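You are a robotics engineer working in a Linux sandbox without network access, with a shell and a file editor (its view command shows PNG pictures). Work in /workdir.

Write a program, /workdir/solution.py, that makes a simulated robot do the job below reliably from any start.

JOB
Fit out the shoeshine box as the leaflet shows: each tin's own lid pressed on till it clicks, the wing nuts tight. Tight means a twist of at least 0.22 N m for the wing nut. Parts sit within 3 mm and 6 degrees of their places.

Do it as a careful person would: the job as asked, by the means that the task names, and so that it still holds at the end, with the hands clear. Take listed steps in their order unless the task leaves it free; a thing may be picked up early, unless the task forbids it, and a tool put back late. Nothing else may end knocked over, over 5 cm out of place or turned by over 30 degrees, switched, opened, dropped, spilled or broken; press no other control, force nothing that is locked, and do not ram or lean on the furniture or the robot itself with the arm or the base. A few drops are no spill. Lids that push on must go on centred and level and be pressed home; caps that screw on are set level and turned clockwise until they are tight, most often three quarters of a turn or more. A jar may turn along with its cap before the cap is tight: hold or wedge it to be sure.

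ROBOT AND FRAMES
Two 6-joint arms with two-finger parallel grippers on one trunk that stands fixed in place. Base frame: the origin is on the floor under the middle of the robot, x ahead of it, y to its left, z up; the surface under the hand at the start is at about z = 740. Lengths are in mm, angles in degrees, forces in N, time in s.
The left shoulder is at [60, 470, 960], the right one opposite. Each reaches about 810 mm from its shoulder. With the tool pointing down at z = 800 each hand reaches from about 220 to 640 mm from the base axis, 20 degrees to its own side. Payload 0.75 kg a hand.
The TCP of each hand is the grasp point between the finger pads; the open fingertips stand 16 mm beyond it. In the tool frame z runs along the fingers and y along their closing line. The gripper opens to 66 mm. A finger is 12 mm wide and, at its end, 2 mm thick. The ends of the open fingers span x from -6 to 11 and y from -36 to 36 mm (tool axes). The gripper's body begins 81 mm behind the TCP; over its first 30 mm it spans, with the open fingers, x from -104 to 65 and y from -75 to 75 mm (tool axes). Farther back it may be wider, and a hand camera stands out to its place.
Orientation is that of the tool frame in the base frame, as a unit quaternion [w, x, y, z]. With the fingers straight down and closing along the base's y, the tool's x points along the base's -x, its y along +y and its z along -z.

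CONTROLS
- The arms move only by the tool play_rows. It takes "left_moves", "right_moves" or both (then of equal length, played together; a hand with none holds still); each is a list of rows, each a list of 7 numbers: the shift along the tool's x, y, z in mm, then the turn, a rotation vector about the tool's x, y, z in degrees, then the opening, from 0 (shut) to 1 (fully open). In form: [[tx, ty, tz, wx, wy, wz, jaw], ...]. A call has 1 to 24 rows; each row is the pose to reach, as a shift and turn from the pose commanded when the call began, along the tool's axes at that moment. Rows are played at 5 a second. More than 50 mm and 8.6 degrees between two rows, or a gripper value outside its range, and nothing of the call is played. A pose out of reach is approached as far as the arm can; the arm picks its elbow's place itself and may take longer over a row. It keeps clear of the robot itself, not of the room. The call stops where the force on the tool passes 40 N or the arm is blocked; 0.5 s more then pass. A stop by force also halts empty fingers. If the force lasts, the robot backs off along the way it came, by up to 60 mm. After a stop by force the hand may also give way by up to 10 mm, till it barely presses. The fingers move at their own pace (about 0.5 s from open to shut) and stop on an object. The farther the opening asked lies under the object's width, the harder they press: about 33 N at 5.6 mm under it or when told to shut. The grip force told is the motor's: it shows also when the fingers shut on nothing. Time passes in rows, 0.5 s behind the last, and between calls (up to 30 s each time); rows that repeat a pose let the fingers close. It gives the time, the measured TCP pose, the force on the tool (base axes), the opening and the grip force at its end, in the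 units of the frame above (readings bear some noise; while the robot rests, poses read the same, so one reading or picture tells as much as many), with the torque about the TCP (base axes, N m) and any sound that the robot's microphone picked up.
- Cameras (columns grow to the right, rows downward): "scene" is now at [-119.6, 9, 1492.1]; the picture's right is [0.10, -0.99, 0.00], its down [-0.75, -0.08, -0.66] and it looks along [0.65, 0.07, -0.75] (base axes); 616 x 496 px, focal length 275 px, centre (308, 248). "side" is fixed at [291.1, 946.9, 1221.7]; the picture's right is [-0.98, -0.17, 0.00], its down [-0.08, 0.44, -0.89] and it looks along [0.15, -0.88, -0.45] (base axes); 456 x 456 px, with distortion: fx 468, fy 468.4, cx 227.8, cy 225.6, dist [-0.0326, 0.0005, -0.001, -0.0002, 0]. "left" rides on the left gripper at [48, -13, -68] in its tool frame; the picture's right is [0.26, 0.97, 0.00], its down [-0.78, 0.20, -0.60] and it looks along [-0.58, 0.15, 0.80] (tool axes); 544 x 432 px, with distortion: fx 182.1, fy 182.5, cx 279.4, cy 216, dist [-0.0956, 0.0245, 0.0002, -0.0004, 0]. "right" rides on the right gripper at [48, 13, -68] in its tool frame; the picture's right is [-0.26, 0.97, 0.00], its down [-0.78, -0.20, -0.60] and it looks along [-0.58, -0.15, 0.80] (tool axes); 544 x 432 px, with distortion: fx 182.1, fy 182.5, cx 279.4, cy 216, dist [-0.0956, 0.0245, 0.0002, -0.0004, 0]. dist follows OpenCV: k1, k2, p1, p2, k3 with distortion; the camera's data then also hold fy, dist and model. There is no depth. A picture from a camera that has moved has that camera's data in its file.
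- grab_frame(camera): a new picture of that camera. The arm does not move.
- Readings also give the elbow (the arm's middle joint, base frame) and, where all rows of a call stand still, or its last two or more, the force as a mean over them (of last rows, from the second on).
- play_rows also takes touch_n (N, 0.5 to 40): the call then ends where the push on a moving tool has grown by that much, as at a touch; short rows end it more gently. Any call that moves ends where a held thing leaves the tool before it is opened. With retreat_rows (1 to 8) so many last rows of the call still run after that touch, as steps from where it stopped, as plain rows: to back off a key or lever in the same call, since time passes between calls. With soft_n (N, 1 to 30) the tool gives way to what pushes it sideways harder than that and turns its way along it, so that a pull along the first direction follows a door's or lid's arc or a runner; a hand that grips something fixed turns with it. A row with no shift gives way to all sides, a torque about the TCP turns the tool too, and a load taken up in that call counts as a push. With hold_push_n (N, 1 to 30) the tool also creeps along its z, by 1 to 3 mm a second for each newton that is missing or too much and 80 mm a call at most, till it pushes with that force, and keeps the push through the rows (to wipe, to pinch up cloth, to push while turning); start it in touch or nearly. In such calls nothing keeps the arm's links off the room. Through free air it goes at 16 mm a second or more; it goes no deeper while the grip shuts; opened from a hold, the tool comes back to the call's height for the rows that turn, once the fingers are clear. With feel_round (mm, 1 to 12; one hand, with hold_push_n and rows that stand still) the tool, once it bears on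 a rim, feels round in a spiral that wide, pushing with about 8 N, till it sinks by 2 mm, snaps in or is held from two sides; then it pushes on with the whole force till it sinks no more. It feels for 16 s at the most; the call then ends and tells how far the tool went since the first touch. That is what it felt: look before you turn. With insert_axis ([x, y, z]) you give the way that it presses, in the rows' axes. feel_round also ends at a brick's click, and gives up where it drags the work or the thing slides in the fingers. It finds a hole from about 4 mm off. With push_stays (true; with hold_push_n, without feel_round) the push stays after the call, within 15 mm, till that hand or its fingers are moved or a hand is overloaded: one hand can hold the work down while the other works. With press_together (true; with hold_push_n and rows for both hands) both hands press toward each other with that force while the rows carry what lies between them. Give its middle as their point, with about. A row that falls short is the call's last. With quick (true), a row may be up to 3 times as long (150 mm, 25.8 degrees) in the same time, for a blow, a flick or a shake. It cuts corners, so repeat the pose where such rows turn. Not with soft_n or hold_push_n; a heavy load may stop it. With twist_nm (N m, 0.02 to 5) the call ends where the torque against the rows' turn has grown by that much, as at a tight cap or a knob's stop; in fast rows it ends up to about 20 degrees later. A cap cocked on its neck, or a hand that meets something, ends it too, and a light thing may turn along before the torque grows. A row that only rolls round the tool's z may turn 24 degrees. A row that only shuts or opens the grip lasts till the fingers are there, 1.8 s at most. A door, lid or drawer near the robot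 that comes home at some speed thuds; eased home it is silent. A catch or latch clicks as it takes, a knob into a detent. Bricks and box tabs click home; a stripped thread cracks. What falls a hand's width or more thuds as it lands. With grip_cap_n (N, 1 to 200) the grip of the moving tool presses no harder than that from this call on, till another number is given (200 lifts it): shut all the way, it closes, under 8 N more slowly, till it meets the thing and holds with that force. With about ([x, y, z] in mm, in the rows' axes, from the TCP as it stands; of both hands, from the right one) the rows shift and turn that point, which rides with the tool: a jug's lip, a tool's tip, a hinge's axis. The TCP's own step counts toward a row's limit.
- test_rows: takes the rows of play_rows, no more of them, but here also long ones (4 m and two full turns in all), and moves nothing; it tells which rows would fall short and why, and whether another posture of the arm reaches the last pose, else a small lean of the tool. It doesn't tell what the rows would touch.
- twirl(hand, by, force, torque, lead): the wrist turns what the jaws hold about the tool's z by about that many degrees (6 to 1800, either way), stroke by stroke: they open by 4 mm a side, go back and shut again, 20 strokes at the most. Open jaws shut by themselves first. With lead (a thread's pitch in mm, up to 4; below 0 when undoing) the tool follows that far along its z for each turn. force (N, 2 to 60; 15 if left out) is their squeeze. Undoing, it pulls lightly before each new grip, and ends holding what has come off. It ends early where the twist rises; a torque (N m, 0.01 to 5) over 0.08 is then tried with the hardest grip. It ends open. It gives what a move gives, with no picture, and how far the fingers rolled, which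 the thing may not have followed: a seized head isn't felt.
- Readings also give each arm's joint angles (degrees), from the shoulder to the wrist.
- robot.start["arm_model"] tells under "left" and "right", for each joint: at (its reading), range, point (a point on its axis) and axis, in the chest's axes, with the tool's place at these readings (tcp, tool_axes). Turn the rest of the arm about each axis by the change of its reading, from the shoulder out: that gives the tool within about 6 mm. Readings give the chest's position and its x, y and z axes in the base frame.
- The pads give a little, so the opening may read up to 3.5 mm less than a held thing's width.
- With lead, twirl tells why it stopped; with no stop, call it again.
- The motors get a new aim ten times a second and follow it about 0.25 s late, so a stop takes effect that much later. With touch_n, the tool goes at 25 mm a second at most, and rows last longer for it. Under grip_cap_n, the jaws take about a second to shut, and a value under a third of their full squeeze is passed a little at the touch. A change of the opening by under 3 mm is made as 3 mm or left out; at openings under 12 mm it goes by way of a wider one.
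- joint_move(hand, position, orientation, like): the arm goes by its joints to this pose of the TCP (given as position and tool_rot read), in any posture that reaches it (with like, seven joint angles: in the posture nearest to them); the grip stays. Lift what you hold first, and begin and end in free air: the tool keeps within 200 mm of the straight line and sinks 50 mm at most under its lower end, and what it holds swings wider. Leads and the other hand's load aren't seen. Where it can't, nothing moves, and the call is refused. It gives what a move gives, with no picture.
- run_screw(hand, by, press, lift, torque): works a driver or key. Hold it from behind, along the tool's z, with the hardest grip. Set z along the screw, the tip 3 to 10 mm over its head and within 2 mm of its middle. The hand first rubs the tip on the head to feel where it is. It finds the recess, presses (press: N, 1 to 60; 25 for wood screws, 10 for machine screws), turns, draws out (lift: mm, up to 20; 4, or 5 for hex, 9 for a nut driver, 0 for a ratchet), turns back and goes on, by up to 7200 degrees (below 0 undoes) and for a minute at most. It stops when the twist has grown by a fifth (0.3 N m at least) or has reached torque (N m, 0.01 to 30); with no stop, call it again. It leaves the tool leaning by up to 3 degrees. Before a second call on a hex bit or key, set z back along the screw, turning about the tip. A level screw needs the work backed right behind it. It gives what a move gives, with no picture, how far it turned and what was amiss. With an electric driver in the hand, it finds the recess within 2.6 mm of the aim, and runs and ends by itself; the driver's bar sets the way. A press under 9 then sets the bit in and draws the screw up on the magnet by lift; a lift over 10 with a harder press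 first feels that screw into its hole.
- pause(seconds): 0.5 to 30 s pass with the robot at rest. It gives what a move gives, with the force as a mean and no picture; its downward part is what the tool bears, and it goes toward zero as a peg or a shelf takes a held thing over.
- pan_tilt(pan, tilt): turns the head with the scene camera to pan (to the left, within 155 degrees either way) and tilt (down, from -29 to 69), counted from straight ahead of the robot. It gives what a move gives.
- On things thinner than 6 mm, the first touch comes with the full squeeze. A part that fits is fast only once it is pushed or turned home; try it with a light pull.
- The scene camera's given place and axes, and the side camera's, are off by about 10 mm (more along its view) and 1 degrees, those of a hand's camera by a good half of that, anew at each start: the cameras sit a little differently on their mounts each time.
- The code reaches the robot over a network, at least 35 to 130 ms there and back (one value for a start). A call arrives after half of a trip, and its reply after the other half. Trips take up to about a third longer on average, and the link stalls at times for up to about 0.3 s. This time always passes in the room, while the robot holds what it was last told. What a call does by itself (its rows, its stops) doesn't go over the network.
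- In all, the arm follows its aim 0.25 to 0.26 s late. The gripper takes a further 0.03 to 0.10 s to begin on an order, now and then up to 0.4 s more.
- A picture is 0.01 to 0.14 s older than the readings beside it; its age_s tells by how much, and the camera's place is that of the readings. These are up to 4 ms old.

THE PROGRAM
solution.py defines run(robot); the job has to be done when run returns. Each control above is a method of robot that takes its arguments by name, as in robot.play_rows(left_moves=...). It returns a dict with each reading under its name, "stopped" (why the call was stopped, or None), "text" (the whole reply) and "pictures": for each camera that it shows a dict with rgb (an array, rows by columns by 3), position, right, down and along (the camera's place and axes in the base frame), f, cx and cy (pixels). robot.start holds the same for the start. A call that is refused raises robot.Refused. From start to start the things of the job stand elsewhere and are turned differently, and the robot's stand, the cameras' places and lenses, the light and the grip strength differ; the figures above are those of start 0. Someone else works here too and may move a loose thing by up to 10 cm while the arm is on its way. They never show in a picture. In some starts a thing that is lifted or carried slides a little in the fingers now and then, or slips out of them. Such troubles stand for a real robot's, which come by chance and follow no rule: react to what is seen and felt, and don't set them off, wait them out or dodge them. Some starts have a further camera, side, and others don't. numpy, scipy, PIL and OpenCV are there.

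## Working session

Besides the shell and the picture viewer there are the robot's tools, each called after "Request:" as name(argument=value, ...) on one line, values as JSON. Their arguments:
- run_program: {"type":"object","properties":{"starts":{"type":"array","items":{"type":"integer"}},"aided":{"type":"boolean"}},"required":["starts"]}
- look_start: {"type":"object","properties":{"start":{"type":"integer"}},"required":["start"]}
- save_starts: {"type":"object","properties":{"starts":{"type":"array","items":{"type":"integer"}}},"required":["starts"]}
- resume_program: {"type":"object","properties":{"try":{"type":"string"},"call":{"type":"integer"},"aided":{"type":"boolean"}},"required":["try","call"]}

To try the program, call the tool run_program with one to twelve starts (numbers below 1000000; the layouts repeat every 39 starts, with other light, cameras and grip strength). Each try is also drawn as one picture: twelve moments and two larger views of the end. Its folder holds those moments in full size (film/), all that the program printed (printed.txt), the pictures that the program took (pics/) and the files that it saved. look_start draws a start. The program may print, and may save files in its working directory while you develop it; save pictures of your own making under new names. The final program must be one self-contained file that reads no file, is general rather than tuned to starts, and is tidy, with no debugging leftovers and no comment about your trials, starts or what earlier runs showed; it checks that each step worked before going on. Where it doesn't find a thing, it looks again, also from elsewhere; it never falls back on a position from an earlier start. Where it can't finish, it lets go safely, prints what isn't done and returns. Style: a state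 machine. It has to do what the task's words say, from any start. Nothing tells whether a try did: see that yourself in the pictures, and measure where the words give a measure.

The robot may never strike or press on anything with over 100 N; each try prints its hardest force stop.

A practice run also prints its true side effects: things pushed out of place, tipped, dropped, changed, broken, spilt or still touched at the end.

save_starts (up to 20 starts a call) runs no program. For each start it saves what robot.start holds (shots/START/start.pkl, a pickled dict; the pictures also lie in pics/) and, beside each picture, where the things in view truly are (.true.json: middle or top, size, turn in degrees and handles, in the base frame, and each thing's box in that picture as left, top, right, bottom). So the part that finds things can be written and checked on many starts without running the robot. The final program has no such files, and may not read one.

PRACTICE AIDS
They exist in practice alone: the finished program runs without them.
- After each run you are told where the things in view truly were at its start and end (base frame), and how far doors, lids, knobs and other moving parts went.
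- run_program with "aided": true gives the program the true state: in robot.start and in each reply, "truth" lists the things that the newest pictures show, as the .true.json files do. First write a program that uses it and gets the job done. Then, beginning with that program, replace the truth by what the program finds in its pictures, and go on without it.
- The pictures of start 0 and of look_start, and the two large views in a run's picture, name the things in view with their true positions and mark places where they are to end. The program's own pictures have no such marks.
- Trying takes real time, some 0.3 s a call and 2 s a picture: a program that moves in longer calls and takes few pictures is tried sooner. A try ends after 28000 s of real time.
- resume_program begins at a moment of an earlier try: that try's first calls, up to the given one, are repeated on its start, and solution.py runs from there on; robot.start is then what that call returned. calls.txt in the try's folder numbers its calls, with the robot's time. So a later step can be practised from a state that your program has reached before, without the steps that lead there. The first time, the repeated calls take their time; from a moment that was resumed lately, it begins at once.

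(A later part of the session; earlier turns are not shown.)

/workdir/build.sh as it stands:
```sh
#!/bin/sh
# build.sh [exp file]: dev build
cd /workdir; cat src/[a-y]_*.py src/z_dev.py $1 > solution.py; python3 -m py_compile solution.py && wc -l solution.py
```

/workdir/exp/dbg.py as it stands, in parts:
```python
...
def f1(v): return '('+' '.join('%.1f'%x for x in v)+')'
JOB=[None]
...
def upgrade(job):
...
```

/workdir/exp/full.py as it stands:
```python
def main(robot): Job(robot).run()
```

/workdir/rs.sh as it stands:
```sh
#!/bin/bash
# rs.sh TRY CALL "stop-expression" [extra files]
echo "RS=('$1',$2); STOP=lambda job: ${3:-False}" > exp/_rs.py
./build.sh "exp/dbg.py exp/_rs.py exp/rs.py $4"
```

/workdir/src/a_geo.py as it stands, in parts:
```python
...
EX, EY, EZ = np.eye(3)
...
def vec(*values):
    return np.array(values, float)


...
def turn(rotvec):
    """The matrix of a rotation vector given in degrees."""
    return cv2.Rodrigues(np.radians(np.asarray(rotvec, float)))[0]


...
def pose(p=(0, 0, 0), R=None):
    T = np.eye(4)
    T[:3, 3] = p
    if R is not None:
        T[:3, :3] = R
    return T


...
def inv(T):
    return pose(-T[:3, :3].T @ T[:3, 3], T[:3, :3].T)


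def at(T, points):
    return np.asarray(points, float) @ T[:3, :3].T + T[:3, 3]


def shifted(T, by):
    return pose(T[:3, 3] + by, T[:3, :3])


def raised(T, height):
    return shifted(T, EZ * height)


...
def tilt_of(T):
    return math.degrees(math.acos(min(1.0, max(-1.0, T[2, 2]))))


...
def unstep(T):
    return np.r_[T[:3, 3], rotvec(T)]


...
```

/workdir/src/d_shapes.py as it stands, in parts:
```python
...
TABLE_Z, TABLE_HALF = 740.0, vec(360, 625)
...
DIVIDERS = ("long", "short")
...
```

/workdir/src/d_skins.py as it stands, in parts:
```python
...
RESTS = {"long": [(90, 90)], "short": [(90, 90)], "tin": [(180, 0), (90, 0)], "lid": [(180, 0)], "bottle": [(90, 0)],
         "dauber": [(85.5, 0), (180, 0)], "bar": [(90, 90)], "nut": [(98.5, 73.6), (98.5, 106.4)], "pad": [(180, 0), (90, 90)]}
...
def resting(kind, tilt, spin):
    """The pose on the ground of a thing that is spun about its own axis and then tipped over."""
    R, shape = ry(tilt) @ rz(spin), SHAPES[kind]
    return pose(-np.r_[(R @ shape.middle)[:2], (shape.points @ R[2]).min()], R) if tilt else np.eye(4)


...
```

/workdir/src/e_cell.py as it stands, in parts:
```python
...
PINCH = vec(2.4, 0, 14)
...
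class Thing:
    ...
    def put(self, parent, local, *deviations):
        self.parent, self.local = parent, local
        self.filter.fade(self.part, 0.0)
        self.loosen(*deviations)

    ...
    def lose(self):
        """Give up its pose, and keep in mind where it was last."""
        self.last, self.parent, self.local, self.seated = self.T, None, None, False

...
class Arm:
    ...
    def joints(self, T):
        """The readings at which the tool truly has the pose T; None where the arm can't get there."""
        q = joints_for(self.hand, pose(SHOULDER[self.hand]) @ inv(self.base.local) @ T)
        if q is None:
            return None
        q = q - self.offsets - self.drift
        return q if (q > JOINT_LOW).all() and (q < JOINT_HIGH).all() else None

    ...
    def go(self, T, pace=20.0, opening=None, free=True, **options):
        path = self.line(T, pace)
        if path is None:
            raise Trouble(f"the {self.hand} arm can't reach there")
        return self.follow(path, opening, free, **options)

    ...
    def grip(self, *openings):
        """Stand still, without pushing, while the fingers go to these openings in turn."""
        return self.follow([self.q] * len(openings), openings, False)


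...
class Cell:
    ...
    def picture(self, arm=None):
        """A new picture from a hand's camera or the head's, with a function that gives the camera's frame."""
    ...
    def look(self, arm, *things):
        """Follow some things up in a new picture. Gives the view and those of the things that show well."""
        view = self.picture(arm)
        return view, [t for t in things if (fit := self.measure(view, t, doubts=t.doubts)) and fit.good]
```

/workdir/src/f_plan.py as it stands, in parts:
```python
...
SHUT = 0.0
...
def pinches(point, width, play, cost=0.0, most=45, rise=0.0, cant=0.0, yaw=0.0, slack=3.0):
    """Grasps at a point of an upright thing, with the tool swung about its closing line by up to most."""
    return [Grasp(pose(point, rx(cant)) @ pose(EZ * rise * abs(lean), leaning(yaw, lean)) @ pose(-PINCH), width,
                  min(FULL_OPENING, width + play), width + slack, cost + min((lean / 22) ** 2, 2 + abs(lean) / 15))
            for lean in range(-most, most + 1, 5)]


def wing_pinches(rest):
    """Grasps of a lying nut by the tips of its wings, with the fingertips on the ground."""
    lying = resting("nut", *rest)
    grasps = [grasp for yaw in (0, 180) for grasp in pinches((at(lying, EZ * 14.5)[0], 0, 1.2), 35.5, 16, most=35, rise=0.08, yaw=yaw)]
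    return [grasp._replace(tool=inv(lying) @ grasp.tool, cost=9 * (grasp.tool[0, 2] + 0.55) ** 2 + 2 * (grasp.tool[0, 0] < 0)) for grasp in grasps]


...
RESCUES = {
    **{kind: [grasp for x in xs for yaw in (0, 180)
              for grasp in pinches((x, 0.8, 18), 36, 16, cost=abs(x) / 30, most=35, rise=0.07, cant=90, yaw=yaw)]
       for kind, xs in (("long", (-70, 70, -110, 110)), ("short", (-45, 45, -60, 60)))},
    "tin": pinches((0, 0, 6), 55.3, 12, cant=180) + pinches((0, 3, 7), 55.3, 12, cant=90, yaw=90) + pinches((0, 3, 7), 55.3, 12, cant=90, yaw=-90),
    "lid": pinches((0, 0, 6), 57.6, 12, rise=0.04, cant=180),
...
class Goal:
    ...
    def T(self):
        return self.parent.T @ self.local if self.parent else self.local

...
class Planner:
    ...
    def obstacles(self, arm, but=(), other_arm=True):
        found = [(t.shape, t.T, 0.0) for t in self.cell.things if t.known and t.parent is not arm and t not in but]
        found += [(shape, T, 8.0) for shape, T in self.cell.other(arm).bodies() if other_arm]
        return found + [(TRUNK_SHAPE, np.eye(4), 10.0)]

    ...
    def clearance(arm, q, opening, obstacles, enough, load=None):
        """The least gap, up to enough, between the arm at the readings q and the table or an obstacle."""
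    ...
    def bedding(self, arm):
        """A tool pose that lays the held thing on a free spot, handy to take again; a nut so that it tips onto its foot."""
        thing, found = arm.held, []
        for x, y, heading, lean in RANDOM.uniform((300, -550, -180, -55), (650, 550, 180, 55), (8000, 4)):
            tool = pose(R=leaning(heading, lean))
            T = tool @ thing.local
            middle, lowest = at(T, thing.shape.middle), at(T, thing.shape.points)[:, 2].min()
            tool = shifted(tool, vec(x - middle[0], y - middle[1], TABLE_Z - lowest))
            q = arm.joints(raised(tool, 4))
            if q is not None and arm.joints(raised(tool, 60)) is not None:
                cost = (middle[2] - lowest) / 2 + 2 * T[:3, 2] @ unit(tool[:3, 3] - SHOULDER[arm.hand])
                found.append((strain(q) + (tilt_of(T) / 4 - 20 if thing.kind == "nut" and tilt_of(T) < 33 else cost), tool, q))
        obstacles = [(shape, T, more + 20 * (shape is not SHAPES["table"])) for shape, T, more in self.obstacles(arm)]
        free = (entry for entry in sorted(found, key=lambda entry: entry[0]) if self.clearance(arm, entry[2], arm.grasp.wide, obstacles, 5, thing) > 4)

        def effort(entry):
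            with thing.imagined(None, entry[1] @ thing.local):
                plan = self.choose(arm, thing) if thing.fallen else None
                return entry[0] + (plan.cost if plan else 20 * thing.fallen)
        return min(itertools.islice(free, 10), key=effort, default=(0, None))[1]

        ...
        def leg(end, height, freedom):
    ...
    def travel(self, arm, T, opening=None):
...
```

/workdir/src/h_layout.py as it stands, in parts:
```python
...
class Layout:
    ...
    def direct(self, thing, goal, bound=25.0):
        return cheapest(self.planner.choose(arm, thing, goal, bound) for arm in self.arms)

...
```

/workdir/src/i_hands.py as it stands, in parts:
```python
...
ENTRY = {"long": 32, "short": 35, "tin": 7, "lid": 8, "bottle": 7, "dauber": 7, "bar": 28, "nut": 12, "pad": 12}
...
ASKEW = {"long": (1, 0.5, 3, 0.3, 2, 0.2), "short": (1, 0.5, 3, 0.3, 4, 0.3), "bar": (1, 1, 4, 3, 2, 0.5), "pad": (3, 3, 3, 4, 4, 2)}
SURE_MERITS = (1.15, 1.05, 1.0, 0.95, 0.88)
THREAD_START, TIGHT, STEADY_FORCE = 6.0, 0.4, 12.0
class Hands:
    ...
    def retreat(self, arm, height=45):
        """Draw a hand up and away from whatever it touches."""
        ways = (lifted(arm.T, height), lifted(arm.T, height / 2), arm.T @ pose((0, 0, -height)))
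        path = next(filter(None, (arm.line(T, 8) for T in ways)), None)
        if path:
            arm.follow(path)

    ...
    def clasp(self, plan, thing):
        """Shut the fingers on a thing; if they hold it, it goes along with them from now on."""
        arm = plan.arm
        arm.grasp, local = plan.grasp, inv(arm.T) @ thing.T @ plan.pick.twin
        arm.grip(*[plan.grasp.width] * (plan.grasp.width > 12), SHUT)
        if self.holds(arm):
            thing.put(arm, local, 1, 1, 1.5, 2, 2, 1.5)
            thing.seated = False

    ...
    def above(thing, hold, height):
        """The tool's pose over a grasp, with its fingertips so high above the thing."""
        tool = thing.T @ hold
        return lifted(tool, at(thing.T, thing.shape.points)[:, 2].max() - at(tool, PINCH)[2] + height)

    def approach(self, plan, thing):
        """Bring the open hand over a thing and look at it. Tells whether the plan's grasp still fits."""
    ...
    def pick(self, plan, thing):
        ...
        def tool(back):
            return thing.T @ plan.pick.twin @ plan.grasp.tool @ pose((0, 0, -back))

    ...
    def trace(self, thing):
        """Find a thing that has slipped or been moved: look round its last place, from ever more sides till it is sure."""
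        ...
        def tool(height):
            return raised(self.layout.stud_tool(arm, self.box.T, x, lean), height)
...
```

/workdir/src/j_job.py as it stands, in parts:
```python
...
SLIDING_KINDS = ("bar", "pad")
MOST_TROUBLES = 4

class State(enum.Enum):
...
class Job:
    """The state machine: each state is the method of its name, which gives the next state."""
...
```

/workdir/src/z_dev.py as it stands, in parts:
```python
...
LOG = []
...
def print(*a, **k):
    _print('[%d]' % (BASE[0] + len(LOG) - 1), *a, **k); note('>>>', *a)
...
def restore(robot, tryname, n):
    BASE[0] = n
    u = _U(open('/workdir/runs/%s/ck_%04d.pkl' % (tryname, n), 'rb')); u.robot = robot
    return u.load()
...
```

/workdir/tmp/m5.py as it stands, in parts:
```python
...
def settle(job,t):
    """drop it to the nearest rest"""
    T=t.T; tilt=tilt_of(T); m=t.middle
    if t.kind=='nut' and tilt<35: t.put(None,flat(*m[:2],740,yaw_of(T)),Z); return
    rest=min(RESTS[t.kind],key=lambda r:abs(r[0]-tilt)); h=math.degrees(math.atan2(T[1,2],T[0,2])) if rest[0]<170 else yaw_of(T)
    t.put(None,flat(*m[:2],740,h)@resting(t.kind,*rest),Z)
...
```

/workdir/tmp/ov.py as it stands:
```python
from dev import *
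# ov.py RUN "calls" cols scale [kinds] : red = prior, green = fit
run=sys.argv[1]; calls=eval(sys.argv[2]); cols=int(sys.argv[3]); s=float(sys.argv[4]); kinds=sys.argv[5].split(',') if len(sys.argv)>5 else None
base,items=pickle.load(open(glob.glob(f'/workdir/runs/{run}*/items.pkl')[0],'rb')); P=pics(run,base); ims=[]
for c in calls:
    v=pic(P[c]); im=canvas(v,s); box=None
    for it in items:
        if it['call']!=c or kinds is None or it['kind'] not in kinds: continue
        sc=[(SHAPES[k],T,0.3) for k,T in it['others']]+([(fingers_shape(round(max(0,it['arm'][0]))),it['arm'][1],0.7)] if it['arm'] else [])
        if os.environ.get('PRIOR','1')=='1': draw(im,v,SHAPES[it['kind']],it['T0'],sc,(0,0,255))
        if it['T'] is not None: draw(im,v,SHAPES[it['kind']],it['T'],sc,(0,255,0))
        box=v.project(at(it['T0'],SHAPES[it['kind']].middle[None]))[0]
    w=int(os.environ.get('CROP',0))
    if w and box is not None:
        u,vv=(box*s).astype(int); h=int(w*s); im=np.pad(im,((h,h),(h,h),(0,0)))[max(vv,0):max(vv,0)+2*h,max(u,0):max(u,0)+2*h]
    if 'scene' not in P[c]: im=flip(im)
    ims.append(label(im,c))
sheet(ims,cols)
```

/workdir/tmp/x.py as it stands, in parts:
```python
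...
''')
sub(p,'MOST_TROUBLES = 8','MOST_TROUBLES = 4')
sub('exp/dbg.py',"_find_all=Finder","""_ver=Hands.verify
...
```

```bash
cd /workdir && grep -n "def pick" -A22 src/i_hands.py; cat tmp/cl.py; ./py tmp/cl.py 040_start135 9 14; ./py tmp/cl.py 040_start135 41 49
```

```text
95:    def pick(self, plan, thing):
96-        arm, hold = plan.arm, plan.pick.twin @ plan.grasp.tool
97-        arm.go(self.above(thing, hold, 9), 10)
98-        self.cell.look(arm, thing)
99-        arm.settle(self.above(thing, hold, 8), 2.0)
100-        arm.go(thing.T @ hold, 7)
101-        arm.settle(thing.T @ hold, 1.5)
102-        if thing.fallen and at(arm.T, PINCH)[2] < TABLE_Z + 5:
103-            arm.go(raised(thing.T @ hold, -3), 1, free=False)
104-        lift = ENTRY[thing.kind] + 15 if thing.parent else 30
105-        self.clasp(plan, thing)
106-        self.check_hold(arm)
107-        arm.go(raised(arm.T, lift), 5)
108-        self.check_hold(arm)
109-        self.cell.look(arm, thing)
110-
111-    def hand_over(self, plan, thing):
112-        """Let the other hand take the held thing over in the air."""
113-        giver, taker = thing.parent, plan.arm
114-
115-        def tool(back):
116-            return thing.T @ plan.pick.twin @ plan.grasp.tool @ pose((0, 0, -back))
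117-
from dev import *
L=load(sys.argv[1]); base=int(sys.argv[4]) if len(sys.argv)>4 else 0
for i in range(int(sys.argv[2]),int(sys.argv[3])+1):
    n,k,o=L[i-base]
    hs=[h for h in('left','right') if h+'_moves' in k]
    if not hs: print(i,n,k); continue
    for h in hs:
        r=np.array(k[h+'_moves']); print(i,h[0],len(r),r[-1],'pos',np.array(o[h+'_position']),'F',np.array(o[h+'_wrist_force']),'w',o[h+'_gripper_width'],'t%.1f'%o['clock'],{a:b for a,b in k.items() if 'moves' not in a and a!='insert_axis'} or '',(o['stopped'] or '')[:40],o.get('heard',''))
9 grab_frame {'camera': 'left'}
10 l 2 [-11.52   6.89  12.89   0.06  -0.18  -1.01   0.78] pos [454.8 392.1 783.2] F [-7.3  2.7  4.1] w 52.0 t1056.8   
11 grab_frame {'camera': 'left'}
12 l 4 [-14.94  -1.94  17.54  -0.36  -0.21   0.33   0.78] pos [456.4 392.5 762.1] F [-5.2  1.6  6.3] w 52.0 t1058.3   
13 l 2 [ 0.42  0.47 -1.    0.   -0.13 -0.03  0.  ] pos [455.8 390.3 760.8] F [-1.3 -1.3  3.8] w 8.8 t1059.5   
14 l 1 [ 0.58 -0.63 -0.04  0.14  0.18  0.05  0.25] pos [456.9 392.2 761.1] F [-2.2  1.1  4.8] w 16.8 t1060.9   
41 grab_frame {'camera': 'left'}
42 l 3 [15.27  3.33 13.71 -0.39  0.46  0.24  0.78] pos [423.6 420.1 762.4] F [-9.3  0.9 11.9] w 52.2 t1115.4   
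43 l 1 [-0.01 -0.05  2.2   0.5   0.15  0.37  0.78] pos [423.9 420.2 762.2] F [-10.1   0.5  15.8] w 52.4 t1116.2   
44 l 1 [-1.74 -3.48  4.05  0.48 -0.49 -0.09  0.78] pos [423.8 420.3 762.2] F [-4.   1.3 16.7] w 52.2 t1117.0   
45 l 1 [ 0.35 -0.17  0.95  0.13  0.03  0.23  0.78] pos [423.7 420.3 762.3] F [-0.7  2.3 19.3] w 52.2 t1117.9   
46 l 1 [ 0.34 -0.25  1.13  0.15  0.01  0.22  0.78] pos [423.8 420.4 762.2] F [-3.5  0.4 20.4] w 52.0 t1118.7   
47 l 1 [ 0.32 -0.19  1.11  0.15  0.02  0.24  0.78] pos [423.8 420.4 762.2] F [-4.5  0.5 22.3] w 52.0 t1119.5   
48 l 2 [-0.76  0.49 -1.43 -0.17 -0.04 -0.5   0.  ] pos [420.  425.2 761.7] F [ 2.9 -1.2  0.3] w 26.2 t1120.5  stopped in row 2 (left hand): the force  Traceback (most recent call last):
  File "/workdir/tmp/cl.py", line 4, in <module>
    n,k,o=L[i-base]
          ~^^^^^^^^
IndexError: list index out of range
```

```bash
cd /workdir && cat > exp/n1.py <<'E'
def main(robot):
    job=upgrade(restore(robot,'040_start135',695)); JOB[0]=job; H=job.hands; P=job.planner; C=job.cell
    nut=[t for t in job.things if t.kind=='nut' and t.known and t.fallen][0]
    for lean,z in TESTS:
        gs=[]
        for rest in RESTS['nut']:
            lying=resting('nut',*rest)
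            for yaw in (0,180):
                for g in pinches((at(lying,EZ*z)[0],0,2.2),35.5,16,most=35,rise=0.08,yaw=yaw):
                    if abs(math.degrees(math.asin(-g.tool[0,2]))-lean)<1: gs.append(g._replace(tool=inv(lying)@g.tool,cost=0))
        RESCUES['nut']=gs
        plan=job.layout.direct(nut,None)
        if plan is None: print('no plan',lean); continue
        arm,hold=plan.arm,plan.pick.twin@plan.grasp.tool
        H.approach(plan,nut)
        arm.go(H.above(nut,hold,9),10); C.look(arm,nut); arm.settle(H.above(nut,hold,8),2.0)
        arm.go(raised(nut.T@hold,6),5); arm.settle(raised(nut.T@hold,6),0.8)
        arm.go(raised(nut.T@hold,-2),1.5,free=False); C.look(arm,nut)
        print('lean',lean,z,'off',f1(unstep(inv(nut.T@hold)@arm.T)),'pinch z %.1f'%(at(arm.T,PINCH)[2]-740),'F',arm.force)
        arm.grasp,local=plan.grasp,inv(arm.T)@nut.T@plan.pick.twin
        arm.grip(44,40,36,32,28); print('  w',arm.width,arm.force); C.picture(arm)
        ok=arm.width>30
        if ok:
            nut.put(arm,local,1,1,1.5,2,2,1.5); arm.grip(SHUT); arm.go(raised(arm.T,25),5); C.look(arm,nut); print('  lifted w',arm.width,'angle %.0f'%(180-tilt_of(nut.local)))
            arm.go(raised(arm.T,-24),3,free=False)
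        nut.lose(); arm.grip(52); H.retreat(arm); H.trace(nut)
        if not nut.fallen: print('upright'); break
E
echo "TESTS=[(0,14.5),(15,14),(25,13),(35,12)]" > exp/_t.py; ./build.sh "exp/dbg.py exp/_t.py exp/n1.py"
```

```text
3263 solution.py
```

Request:
resume_program(try="040_start135", call=695)

```text
start 135: the program ran to its end; ended at 1174 s after 87 calls; force stops 0; side effects: none; picture: runs/041_start135/film.png
truly, at the start (base frame, mm): shoeshine box middle [561.0, -81.0, 815.0], turned -5.0 degrees; long divider middle [462.0, -233.0, 764.0], turned 3.0 degrees; short divider middle [464.0, -275.0, 764.0], turned 3.0 degrees; short divider middle [466.0, -316.0, 764.0], turned 3.0 degrees; small black polish tin middle [587.0, 291.0, 751.0], turned 80.0 degrees; small brown polish tin middle [584.0, 463.0, 751.0], turned 63.0 degrees; small neutral polish tin middle [454.0, 200.0, 751.0], turned 21.0 degrees; blue-capped bottle middle [505.0, 72.0, 784.0], turned -32.0 degrees; red-capped bottle middle [654.0, 181.0, 784.0], turned -20.0 degrees; round dauber middle [706.0, -378.0, 782.0], turned 83.0 degrees; round dauber middle [715.0, -463.0, 782.0], turned 54.0 degrees; footrest bar middle [355.0, 0.0, 748.0], turned -90.0 degrees; rubber-topped foot pad middle [395.0, -461.0, 754.0], turned 165.0 degrees; black tin lid middle [479.0, 317.0, 745.0], turned -40.0 degrees; brown tin lid middle [353.0, 245.0, 745.0], turned -65.0 degrees; neutral tin lid middle [614.0, 79.0, 745.0], turned -8.0 degrees
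truly, at the end (base frame, mm): shoeshine box middle [417.0, 15.0, 815.0], turned -85.0 degrees; long divider middle [417.0, 15.0, 770.0], turned 95.0 degrees; short divider middle [413.0, 62.0, 770.0], turned -175.0 degrees; short divider middle [421.0, -32.0, 770.0], turned -175.0 degrees; blue-capped bottle middle [448.0, 113.0, 789.0], turned -52.0 degrees; red-capped bottle middle [465.0, -77.0, 789.0], turned -18.0 degrees; round dauber middle [454.0, 39.0, 787.0], turned 132.0 degrees; round dauber middle [457.0, -3.0, 787.0], turned 63.0 degrees; footrest bar middle [417.0, 15.0, 870.0], turned -85.0 degrees; rubber-topped foot pad middle [395.0, -461.0, 754.0], turned 165.0 degrees; black tin lid middle [371.0, 106.0, 764.0], turned -50.0 degrees; brown tin lid middle [378.0, 13.0, 764.0], turned 173.0 degrees; neutral tin lid middle [387.0, -84.0, 764.0], turned -3.0 degrees; wing nut middle [435.0, 396.0, 747.0], turned -126.0 degrees; wing nut middle [294.0, -70.0, 750.0], turned -66.0 degrees; parts holder middle [508.0, -442.0, 750.0], turned -105.0 degrees
[707] lean 0 14.5 off (1.6 -2.4 -0.9 -0.1 0.8 0.8) pinch z 3.6 F [-6.8  2.8 13.9]
[708]   w 33.6 [-6.8 -0.3  6.4]
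[712]   lifted w 33.6 angle 98
[727] lean 15 14 off (-0.0 -0.2 -1.7 -0.3 -0.4 -0.0) pinch z 4.6 F [0.3 0.4 9.5]
[728]   w 33.8 [-0.7  0.5  0.9]
[732]   lifted w 33.8 angle 86
[748] lean 25 13 off (0.8 0.0 -1.5 -0.5 -0.0 -0.6) pinch z 5.5 F [-7.6  1.8  8.2]
[749]   w 33.8 [-4.7  2.3  2.4]
[753]   lifted w 33.8 angle 73
[770] lean 35 12 off (1.3 -0.3 -1.4 -0.0 0.1 -0.3) pinch z 6.7 F [-10.7   2.2   6.5]
[771]   w 33.6 [-3.   0.   2.8]
[775]   lifted w 33.6 angle 64
[782] calls 88 real 97 cpu 14
```

```bash
cd /workdir && cat > tmp/e1.py <<'E'
from tmp.ed import *
f='src/f_plan.py'
cut(f,'''    grasps = [grasp for yaw in (0, 180) for grasp in pinches((at(lying''','''    return [grasp._replace(tool=inv(lying)''','''    grasps = [grasp._replace(tool=shifted(grasp.tool, 4.4 * EX * grasp.tool[0, 2])) for yaw in (0, 180)
              for grasp in pinches((at(lying, EZ * 14.5)[0], 0, 2.2), 35.5, 16, most=35, rise=0.08, yaw=yaw)]
''')
sub(f,'pinches((x, 0.8, 18), 36','pinches((x, -0.2, 18), 36')
f='src/i_hands.py'
cut(f,'''        arm.go(thing.T @ hold, 7)
''','''        lift = ENTRY''','''        if thing.fallen and at(thing.T @ hold, PINCH)[2] < TABLE_Z + 5.5:
            arm.go(raised(thing.T @ hold, 6), 5)
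            arm.settle(raised(thing.T @ hold, 6), 0.8)
            arm.go(raised(thing.T @ hold, -2), 1.5, free=False)
        else:
            arm.go(thing.T @ hold, 7)
            arm.settle(thing.T @ hold, 1.5)
''')
sub(f,'''        arm.grip(*[plan.grasp.width] * (plan.grasp.width > 12), SHUT)
''','''        closing = plan.grasp.width + (vec(8, 4, 0, -4) if thing.fallen else vec(0))
        arm.grip(*closing[closing > 12], SHUT)
''')
E
./py tmp/e1.py; ./rs.sh 040_start135 695 "job.state.name=='SCREW' or job.task.troubles>4"
```

```text
3244 solution.py
```

Request:
resume_program(try="040_start135", call=695)

```text
start 135: the program ran to its end; ended at 1221 s after 100 calls; force stops 0; side effects: none; picture: runs/042_start135/film.png
truly, at the start (base frame, mm): shoeshine box middle [561.0, -81.0, 815.0], turned -5.0 degrees; long divider middle [462.0, -233.0, 764.0], turned 3.0 degrees; short divider middle [464.0, -275.0, 764.0], turned 3.0 degrees; short divider middle [466.0, -316.0, 764.0], turned 3.0 degrees; small black polish tin middle [587.0, 291.0, 751.0], turned 80.0 degrees; small brown polish tin middle [584.0, 463.0, 751.0], turned 63.0 degrees; small neutral polish tin middle [454.0, 200.0, 751.0], turned 21.0 degrees; blue-capped bottle middle [505.0, 72.0, 784.0], turned -32.0 degrees; red-capped bottle middle [654.0, 181.0, 784.0], turned -20.0 degrees; round dauber middle [706.0, -378.0, 782.0], turned 83.0 degrees; round dauber middle [715.0, -463.0, 782.0], turned 54.0 degrees; footrest bar middle [355.0, 0.0, 748.0], turned -90.0 degrees; rubber-topped foot pad middle [395.0, -461.0, 754.0], turned 165.0 degrees; black tin lid middle [479.0, 317.0, 745.0], turned -40.0 degrees; brown tin lid middle [353.0, 245.0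, 745.0], turned -65.0 degrees; neutral tin lid middle [614.0, 79.0, 745.0], turned -8.0 degrees
truly, at the end (base frame, mm): shoeshine box middle [417.0, 15.0, 815.0], turned -85.0 degrees; long divider middle [417.0, 15.0, 770.0], turned 95.0 degrees; short divider middle [413.0, 62.0, 770.0], turned -175.0 degrees; short divider middle [421.0, -32.0, 770.0], turned -175.0 degrees; blue-capped bottle middle [448.0, 113.0, 789.0], turned -52.0 degrees; red-capped bottle middle [465.0, -77.0, 789.0], turned -18.0 degrees; round dauber middle [454.0, 39.0, 787.0], turned 132.0 degrees; round dauber middle [457.0, -3.0, 787.0], turned 63.0 degrees; footrest bar middle [417.0, 15.0, 870.0], turned -85.0 degrees; rubber-topped foot pad middle [395.0, -461.0, 754.0], turned 165.0 degrees; black tin lid middle [370.0, 106.0, 764.0], turned -50.0 degrees; brown tin lid middle [378.0, 13.0, 764.0], turned 173.0 degrees; neutral tin lid middle [386.0, -84.0, 764.0], turned -3.0 degrees; wing nut middle [483.0, 528.0, 750.0], turned 16.0 degrees; wing nut middle [405.0, 162.0, 893.0], turned 36.0 degrees; parts holder middle [508.0, -442.0, 750.0], turned -105.0 degrees
[706] PICK: the left hand has no proper hold
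[717] PICK: the left hand has no proper hold
[795] calls 101 real 152 cpu 20
```

```bash
cd /workdir && cut -c1-190 runs/$(ls runs | tail -1)/trace.txt
```

```text
== [695-695] t1051 cpu1 PLAN -> APPROACH wing nut at (436.8 400.2 749.2) -> None left cost 4.9 lean 64 drop None
[697]   look l nut 0.84/43 d (-0.1 -0.0 0.0 -0.5 -0.3 0.0)  w52.0
== [695-697] t1055 cpu0 APPROACH -> PICK 
[699]   look l nut 0.81/44 d (0.1 -0.0 0.1 0.0 0.1 0.2)  w52.0
>>> PICK: the left hand has no proper hold
== [697-706] t1065 cpu0 PICK -> RECOVER 
== [706-708] t1068 cpu0 RECOVER -> LOOK_OVER 
== [708-710] t1072 cpu0 LOOK_OVER -> PLAN 
== [710-710] t1072 cpu1 PLAN -> APPROACH wing nut at (436.9 400.1 749.2) -> None left cost 5.0 lean 64 drop None
[712]   look l nut 0.78/42W d (5.1 0.5 -5.0 -5.0 19.8 -3.1)  w51.6
== [710-712] t1077 cpu0 APPROACH -> PICK 
[714]   look l nut 0.84/45 d (0.0 -0.0 -0.1 0.2 -0.1 0.2)  w51.6
[717]    !! play_rows stopped in row 6 (left hand): the held thing left the tool; the commanded pose is now the measured one ['stopped in row 6 (left hand): the held thing left the tool; the
>>> PICK: the left hand has no proper hold
== [712-717] t1084 cpu0 PICK -> RECOVER 
== [717-717] t1084 cpu0 RECOVER -> LOOK_OVER 
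== [717-719] t1088 cpu0 LOOK_OVER -> PLAN missing ['wing nut']
== [719-719] t1088 cpu0 PLAN -> TRACE 
[722]   look l box 0.89/89 bar - d (-0.0 0.0 -0.0 0.0 -0.0 0.0)  w65.6
[722]   locate wing nut 2 merit 1.41 (445.4 402.3 747.3) tilt 99 yaw 17 (3, 3, 0.7, 2, 2, 5) cpu 3 true []
== [719-722] t1093 cpu3 TRACE -> LOOK_OVER 
== [722-724] t1101 cpu0 LOOK_OVER -> PLAN 
== [724-724] t1101 cpu1 PLAN -> APPROACH wing nut at (436.4 399.5 748.8) -> None left cost 5.5 lean 64 drop None
[726]   look l nut 0.81/45 d (-0.3 -0.3 -0.2 -0.2 0.4 -0.1)  w51.6
== [724-726] t1106 cpu0 APPROACH -> PICK 
[728]   look l nut 0.76/44 d (0.0 -0.1 0.0 0.0 0.1 -0.0)  w51.6
[733]   look l nut 0.75/49 d (-1.9 0.5 -0.5 -0.3 0.7 -0.4)  w34.0
== [726-733] t1114 cpu0 PICK -> PLAN 
== [733-733] t1114 cpu0 PLAN -> LAY_DOWN 
[736]   look l nut 0.76/50 d (-0.2 0.7 -0.0 -0.2 -0.0 0.1)  w34.0
== [733-741] t1129 cpu1 LAY_DOWN -> LOOK_OVER 
== [741-743] t1134 cpu0 LOOK_OVER -> PLAN missing ['wing nut']
== [743-743] t1134 cpu0 PLAN -> TRACE 
[746]   look l box - bar - d (0.0 0.0 0.0 0.0 0.0 0.0)  w66.0
[746]   locate wing nut 2 merit 1.41 (487.9 524.8 749.7) tilt 0 yaw 92 (3, 3, 0.02, 0.02, 0.02, 15) cpu 2 true []
== [743-746] t1138 cpu2 TRACE -> LOOK_OVER 
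== [746-748] t1144 cpu0 LOOK_OVER -> PLAN 
== [748-748] t1144 cpu7 PLAN -> APPROACH wing nut at (296.3 -72.5 740.0) -> (395.0 420.0 740.0) left cost 0.3 lean 10 drop 0
[751]   look l box 0.84/127 bar 0.97/6 nut 0.83/52 d (-0.1 -0.1 -0.0 -0.0 0.0 0.2)  w30.0
== [748-751] t1159 cpu0 APPROACH -> PICK 
[753]   look l nut 0.84/56 d (0.0 0.1 -0.0 -0.0 0.0 -0.2)  w30.0
[757]   look l nut 0.80/50 d (-0.4 -1.0 1.1 4.3 -0.2 0.4)  w16.4
== [751-757] t1165 cpu0 PICK -> SET_DOWN 
[760]   look l nut 0.80/50 d (-0.4 0.0 0.3 0.4 -0.0 0.0)  w16.4
[762]   look l nut 0.84/50 d (-0.0 0.0 0.0 0.2 -0.1 -0.1)  w16.4
[767]   look l nut 0.86/51 d (0.3 -0.2 -0.0 -0.0 -0.0 -0.2)  w30.4
== [757-767] t1181 cpu1 SET_DOWN -> LOOK_OVER (395.1 417.7 740.0) 
== [767-769] t1185 cpu0 LOOK_OVER -> PLAN 
== [769-769] t1185 cpu0 PLAN -> APPROACH wing nut at (395.1 417.7 740.0) -> box left cost 1.6 lean 0 drop 0
[771]   look l nut 0.84/49 d (0.1 -0.2 -0.0 0.0 -0.0 -0.1)  w30.4
== [769-771] t1190 cpu0 APPROACH -> PICK 
[773]   look l nut 0.85/56 d (0.2 0.0 -0.0 0.0 -0.0 -0.0)  w30.4
[777]   look l nut 0.83/56 d (-0.2 0.1 0.5 0.2 -0.1 -0.3)  w16.6
== [771-777] t1196 cpu0 PICK -> INSERT 
[779]   look l box 0.86/131 bar 0.91/61 nut 0.86/55 d (-0.0 -0.0 -0.0 -0.1 0.4 0.1) seat (-0.9 -0.7 44.4) tilt 0.6 w16.6
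[781]   look l box 0.86/93 bar 0.66/53 nut 0.88/55 d (-0.0 0.0 0.0 -0.0 -0.0 -0.0) seat (2.0 0.2 24.7) tilt 0.1 w16.6
[783]   look l box 0.85/63 bar 0.79/52 nut 0.87/55 d (-0.0 -0.0 0.0 -0.1 -0.0 -0.0) seat (0.4 -0.4 16.0) tilt 0.1 w16.6
[787]   look l box 0.88/63 bar 0.81/44 nut 0.90/53 d (-0.0 -0.0 -0.2 -0.1 0.2 0.1) seat (0.2 0.1 7.1) tilt 0.3 w16.4
[795]   look l box 0.87/218 bar 0.80/80 nut 0.85/52 d (-0.0 -0.2 -0.2 0.1 -0.0 0.4) seat (-0.2 -0.1 5.9) tilt 0.1 w30.4
== [777-795] t1220 cpu1 INSERT -> VERIFY 
== [795-795] t1220 cpu0 VERIFY -> SCREW (0.2 5.9 0.1) 
>>> calls 101 real 152 cpu 20
```

```bash
cd /workdir && ./py tmp/cl.py 042_start135 698 706 695; ./py tmp/cl.py 042_start135 713 717 695;  ./py tmp/cl.py 042_start135 727 732 695; echo; ./py tmp/cl.py 041_start135 764 774 695; CROP=110 ./py tmp/ov.py 042_start135 "[699,712,714,728,733]" 3 3 nut
```

```text
698 l 2 [-12.97   8.93  11.64   0.25  -0.65  -0.63   0.78] pos [454.4 393.5 783.2] F [-8.   2.   3.3] w 52.0 t1056.5   
699 grab_frame {'camera': 'left'}
700 l 1 [ 3.59 -2.67 -6.18 -0.73 -0.74 -0.16  0.78] pos [454.5 393.8 781.8] F [ 9.9 -1.4 -2.1] w 52.0 t1057.5   
701 l 1 [-0.15 -1.89  0.31  0.24 -0.06  0.12  0.78] pos [454.2 393.4 781.8] F [ 7.  -1.7 -3.5] w 52.0 t1058.4   
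702 l 1 [ 0.12 -0.61  0.05  0.02 -0.06  0.28  0.78] pos [453.8 392.4 781.8] F [ 8.  -1.9 -3.1] w 52.0 t1059.2   
703 l 4 [-10.75  -0.71  22.24   0.06   1.39   0.12   0.78] pos [452.3 393.4 766.3] F [-2.6  0.6  2.6] w 52.0 t1060.7   
704 l 1 [  2.75   2.25 -11.12  -0.42  -1.46  -0.48   0.78] pos [452.6 393.2 765.7] F [ 4.7 -0.1 -3.7] w 52.0 t1061.5   
705 l 5 [-9.3  -0.92 13.28  0.19  0.67  0.17  0.78] pos [455.  393.4 762.1] F [-12.3   4.3   7.2] w 52.0 t1063.1   
706 l 5 [ 2.05 -0.15 -1.18  0.1   0.36  0.26  0.  ] pos [455.9 390.9 761.9] F [-4.9  2.5  2.2] w 8.6 t1065.2   
713 l 4 [ -4.49  16.13  20.59  12.31   0.66 -17.34   0.78] pos [454.  405.9 782.2] F [-9.6  3.1  1.5] w 51.6 t1078.8   
714 grab_frame {'camera': 'left'}
715 l 4 [-13.91   1.05  17.57  -0.14  -0.11   0.46   0.78] pos [453.5 406.5 761.5] F [-5.3  1.   4.2] w 51.6 t1080.3   
716 l 5 [ 0.51 -0.43 -0.21  0.12  0.   -0.06  0.  ] pos [453.5 406.4 761.1] F [-3.1  0.7  3.7] w 33.6 t1082.2   
717 l 6 [ 23.74   1.57 -30.7   -0.    -0.49  -0.18   0.  ] pos [454.1 406.  788.7] F [-1.8  0.7 -0.4] w 0.0 t1084.5  stopped in row 6 (left hand): the held t 
727 l 2 [-10.52  -1.65  12.36   0.27  -0.41   0.33   0.78] pos [452.6 411.5 779.4] F [-8.5  0.6  2.6] w 51.6 t1106.6   
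728 grab_frame {'camera': 'left'}
729 l 4 [-6.37  1.03 16.69 -0.14  0.64 -0.13  0.78] pos [452.  410.2 764.5] F [ 1.2 -1.   3.3] w 51.6 t1108.2   
730 l 6 [-7.18 -0.3   3.34 -0.23 -0.74  0.24  0.78] pos [452.3 408.2 759.6] F [-9.5  1.3 10. ] w 52.0 t1110.0   
731 l 5 [ 2.42 -0.38 -2.48  0.05  0.26 -0.79  0.  ] pos [452.8 408.4 759.4] F [-4.6  0.1  2.5] w 34.0 t1111.9   
732 l 6 [ 22.49  -1.73 -32.39   0.04  -0.53  -0.28   0.  ] pos [453.5 408.  787.8] F [ 8.   0.7 -6. ] w 34.0 t1113.7   

764 l 2 [-11.55   2.58  14.51  -0.26   0.28   0.12   0.78] pos [446.6 393.7 782. ] F [-6.9  2.   2.9] w 51.8 t1151.9   
765 grab_frame {'camera': 'left'}
766 l 4 [-10.19  -1.3   12.64  -0.13   0.42   0.39   0.78] pos [446.6 394.4 765.1] F [-6.9  2.2  3.8] w 51.8 t1153.5   
767 l 1 [ 4.14 -2.38 -7.67 -0.08 -0.94  0.33  0.78] pos [446.4 391.7 764. ] F [ 9.6 -3.3 -4.9] w 51.8 t1154.3   
768 l 1 [ 2.52  1.46  0.14  0.35  0.29 -0.23  0.78] pos [445.7 391.9 765.3] F [ 9.1 -3.2 -5.6] w 51.8 t1155.1   
769 l 6 [-10.32   1.39  13.5    0.15   0.37  -0.09   0.78] pos [446.1 392.5 761.4] F [-10.7   2.2   6.5] w 51.6 t1157.0   
770 grab_frame {'camera': 'left'}
771 l 5 [ 2.39 -0.03 -2.97 -0.12  0.05 -0.23  0.42] pos [446.7 393.3 761.4] F [-3.   0.   2.8] w 33.6 t1158.7   
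772 grab_frame {'camera': 'left'}
773 l 1 [ 0.    0.    0.    0.    0.   -0.06  0.  ] pos [446.8 393.3 761.3] F [-2.4  1.   1.9] w 33.6 t1159.7   
774 l 5 [ 20.58  -1.79 -27.02  -0.22  -0.46  -0.16   0.  ] pos [446.3 393.1 785.4] F [ 9.1 -2.3 -5.7] w 33.6 t1161.3   
```

View /workdir/tmp/a.png

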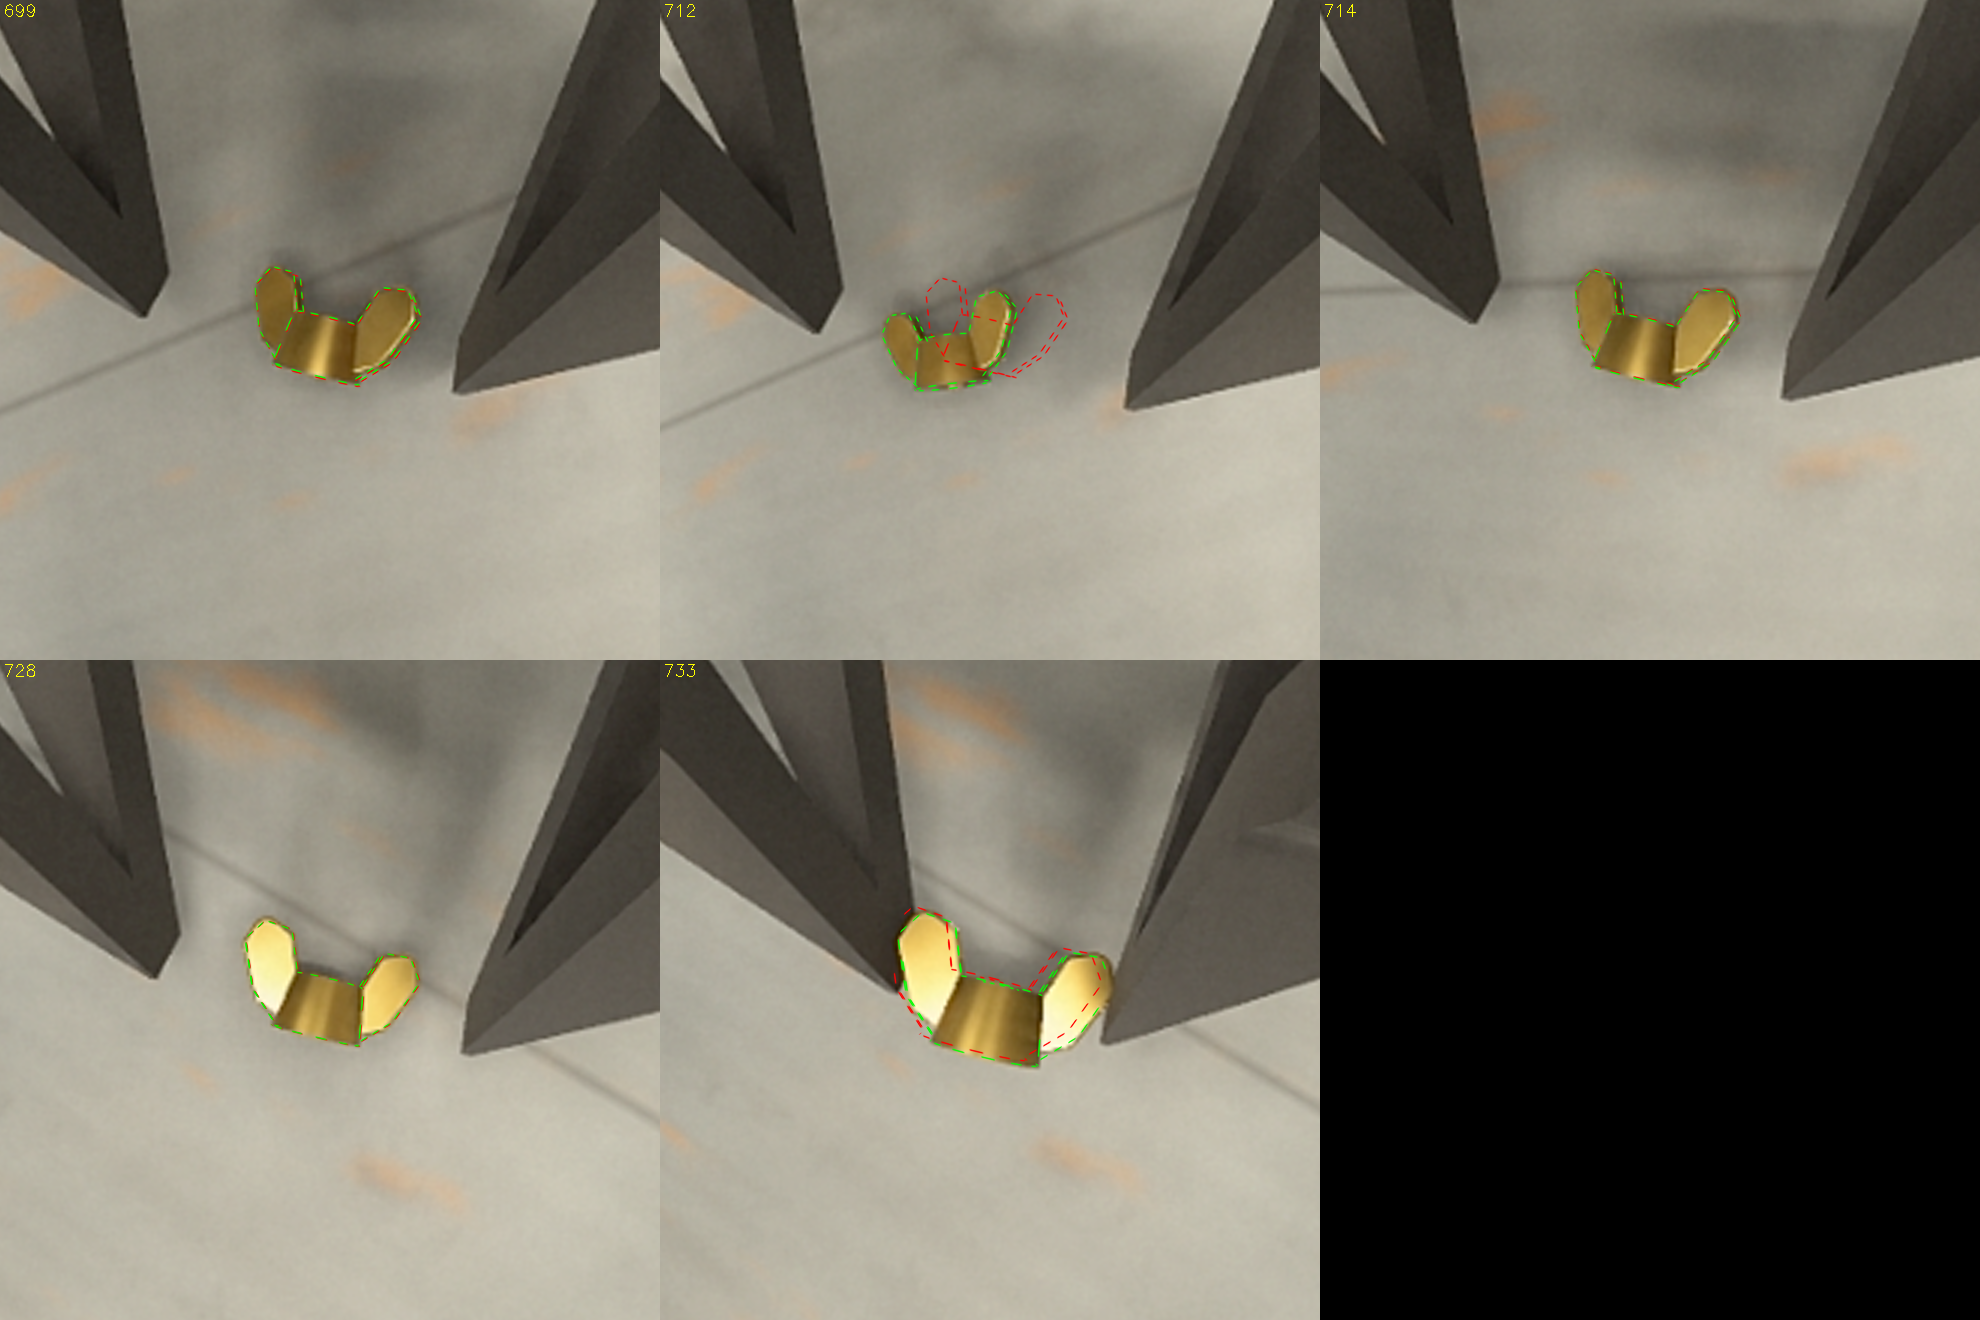

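```bash
cd /workdir && cat > tmp/e1.py <<'E'
from tmp.ed import *
f='src/f_plan.py'
sub(f,'cost=9 * (grasp.tool[0, 2] + 0.55) ** 2','cost=20 * (grasp.tool[0, 2] + 0.36) ** 2')
sub(f,'35.5, 16, most=35, rise=0.08','35.5, 16, most=25, rise=0.08')
sub(f,'tilt_of(T) < 33','tilt_of(T) < 38')
f='src/i_hands.py'
sub(f,'if thing.fallen and at(thing.T @ hold, PINCH)[2] < TABLE_Z + 5.5:','if thing.fallen and thing.kind in THIN_KINDS:')
sub(f,'arm.go(raised(thing.T @ hold, -2), 1.5, free=False)','arm.go(raised(thing.T @ hold, -2.5), 1.5, free=False)')
sub(f,'SURE_MERITS =','THIN_KINDS = DIVIDERS + ("nut",)\nSURE_MERITS =')
sub('src/j_job.py','MOST_TROUBLES = 4','MOST_TROUBLES = 8')
E
./py tmp/e1.py; cat > exp/drop.py <<'E'
# practice only: let each kind of part fall once after it is picked, so as to exercise the recovery
_pick=Job.pick
DROPPED=collections.Counter()
def _dp(self):
    r=_pick(self); th=self.thing
    if r.name=='INSERT' and DROPPED[th.kind]<DROPS_WANTED.get(th.kind,0) and not self.handed:
        DROPPED[th.kind]+=1; arm=self.leg.arm; rng=np.random.default_rng(len(LOG))
        for _ in range(300):
            R=turn(rng.normal(0,22,3)*vec(1,1,2))@arm.T[:3,:3]; T=pose(arm.T[:3,3]+np.r_[rng.normal(0,30,2),rng.uniform(25,70)],R); q=arm.joints(T)
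            if q is not None and 20<tilt_of(T@th.local) and self.planner.clearance(arm,q,66,self.planner.obstacles(arm),30,th)>25 and abs(T[1,3])<520 and T[0,3]>330: break
        else: print('no drop pose'); return r
        self.planner.travel(arm,T); arm.grip(66); th.lose(); print('DROPPED',th.name); self.hands.retreat(arm)
        return State.LOOK_OVER
    return r
Job.pick=_dp
E
echo "DROPS_WANTED=dict(long=1,short=1,tin=2,lid=2,bottle=2,dauber=2,bar=1,nut=2,pad=1)" > exp/_t.py; ./build.sh "exp/dbg.py exp/_t.py exp/drop.py exp/full.py"
```

```text
3258 solution.py
```

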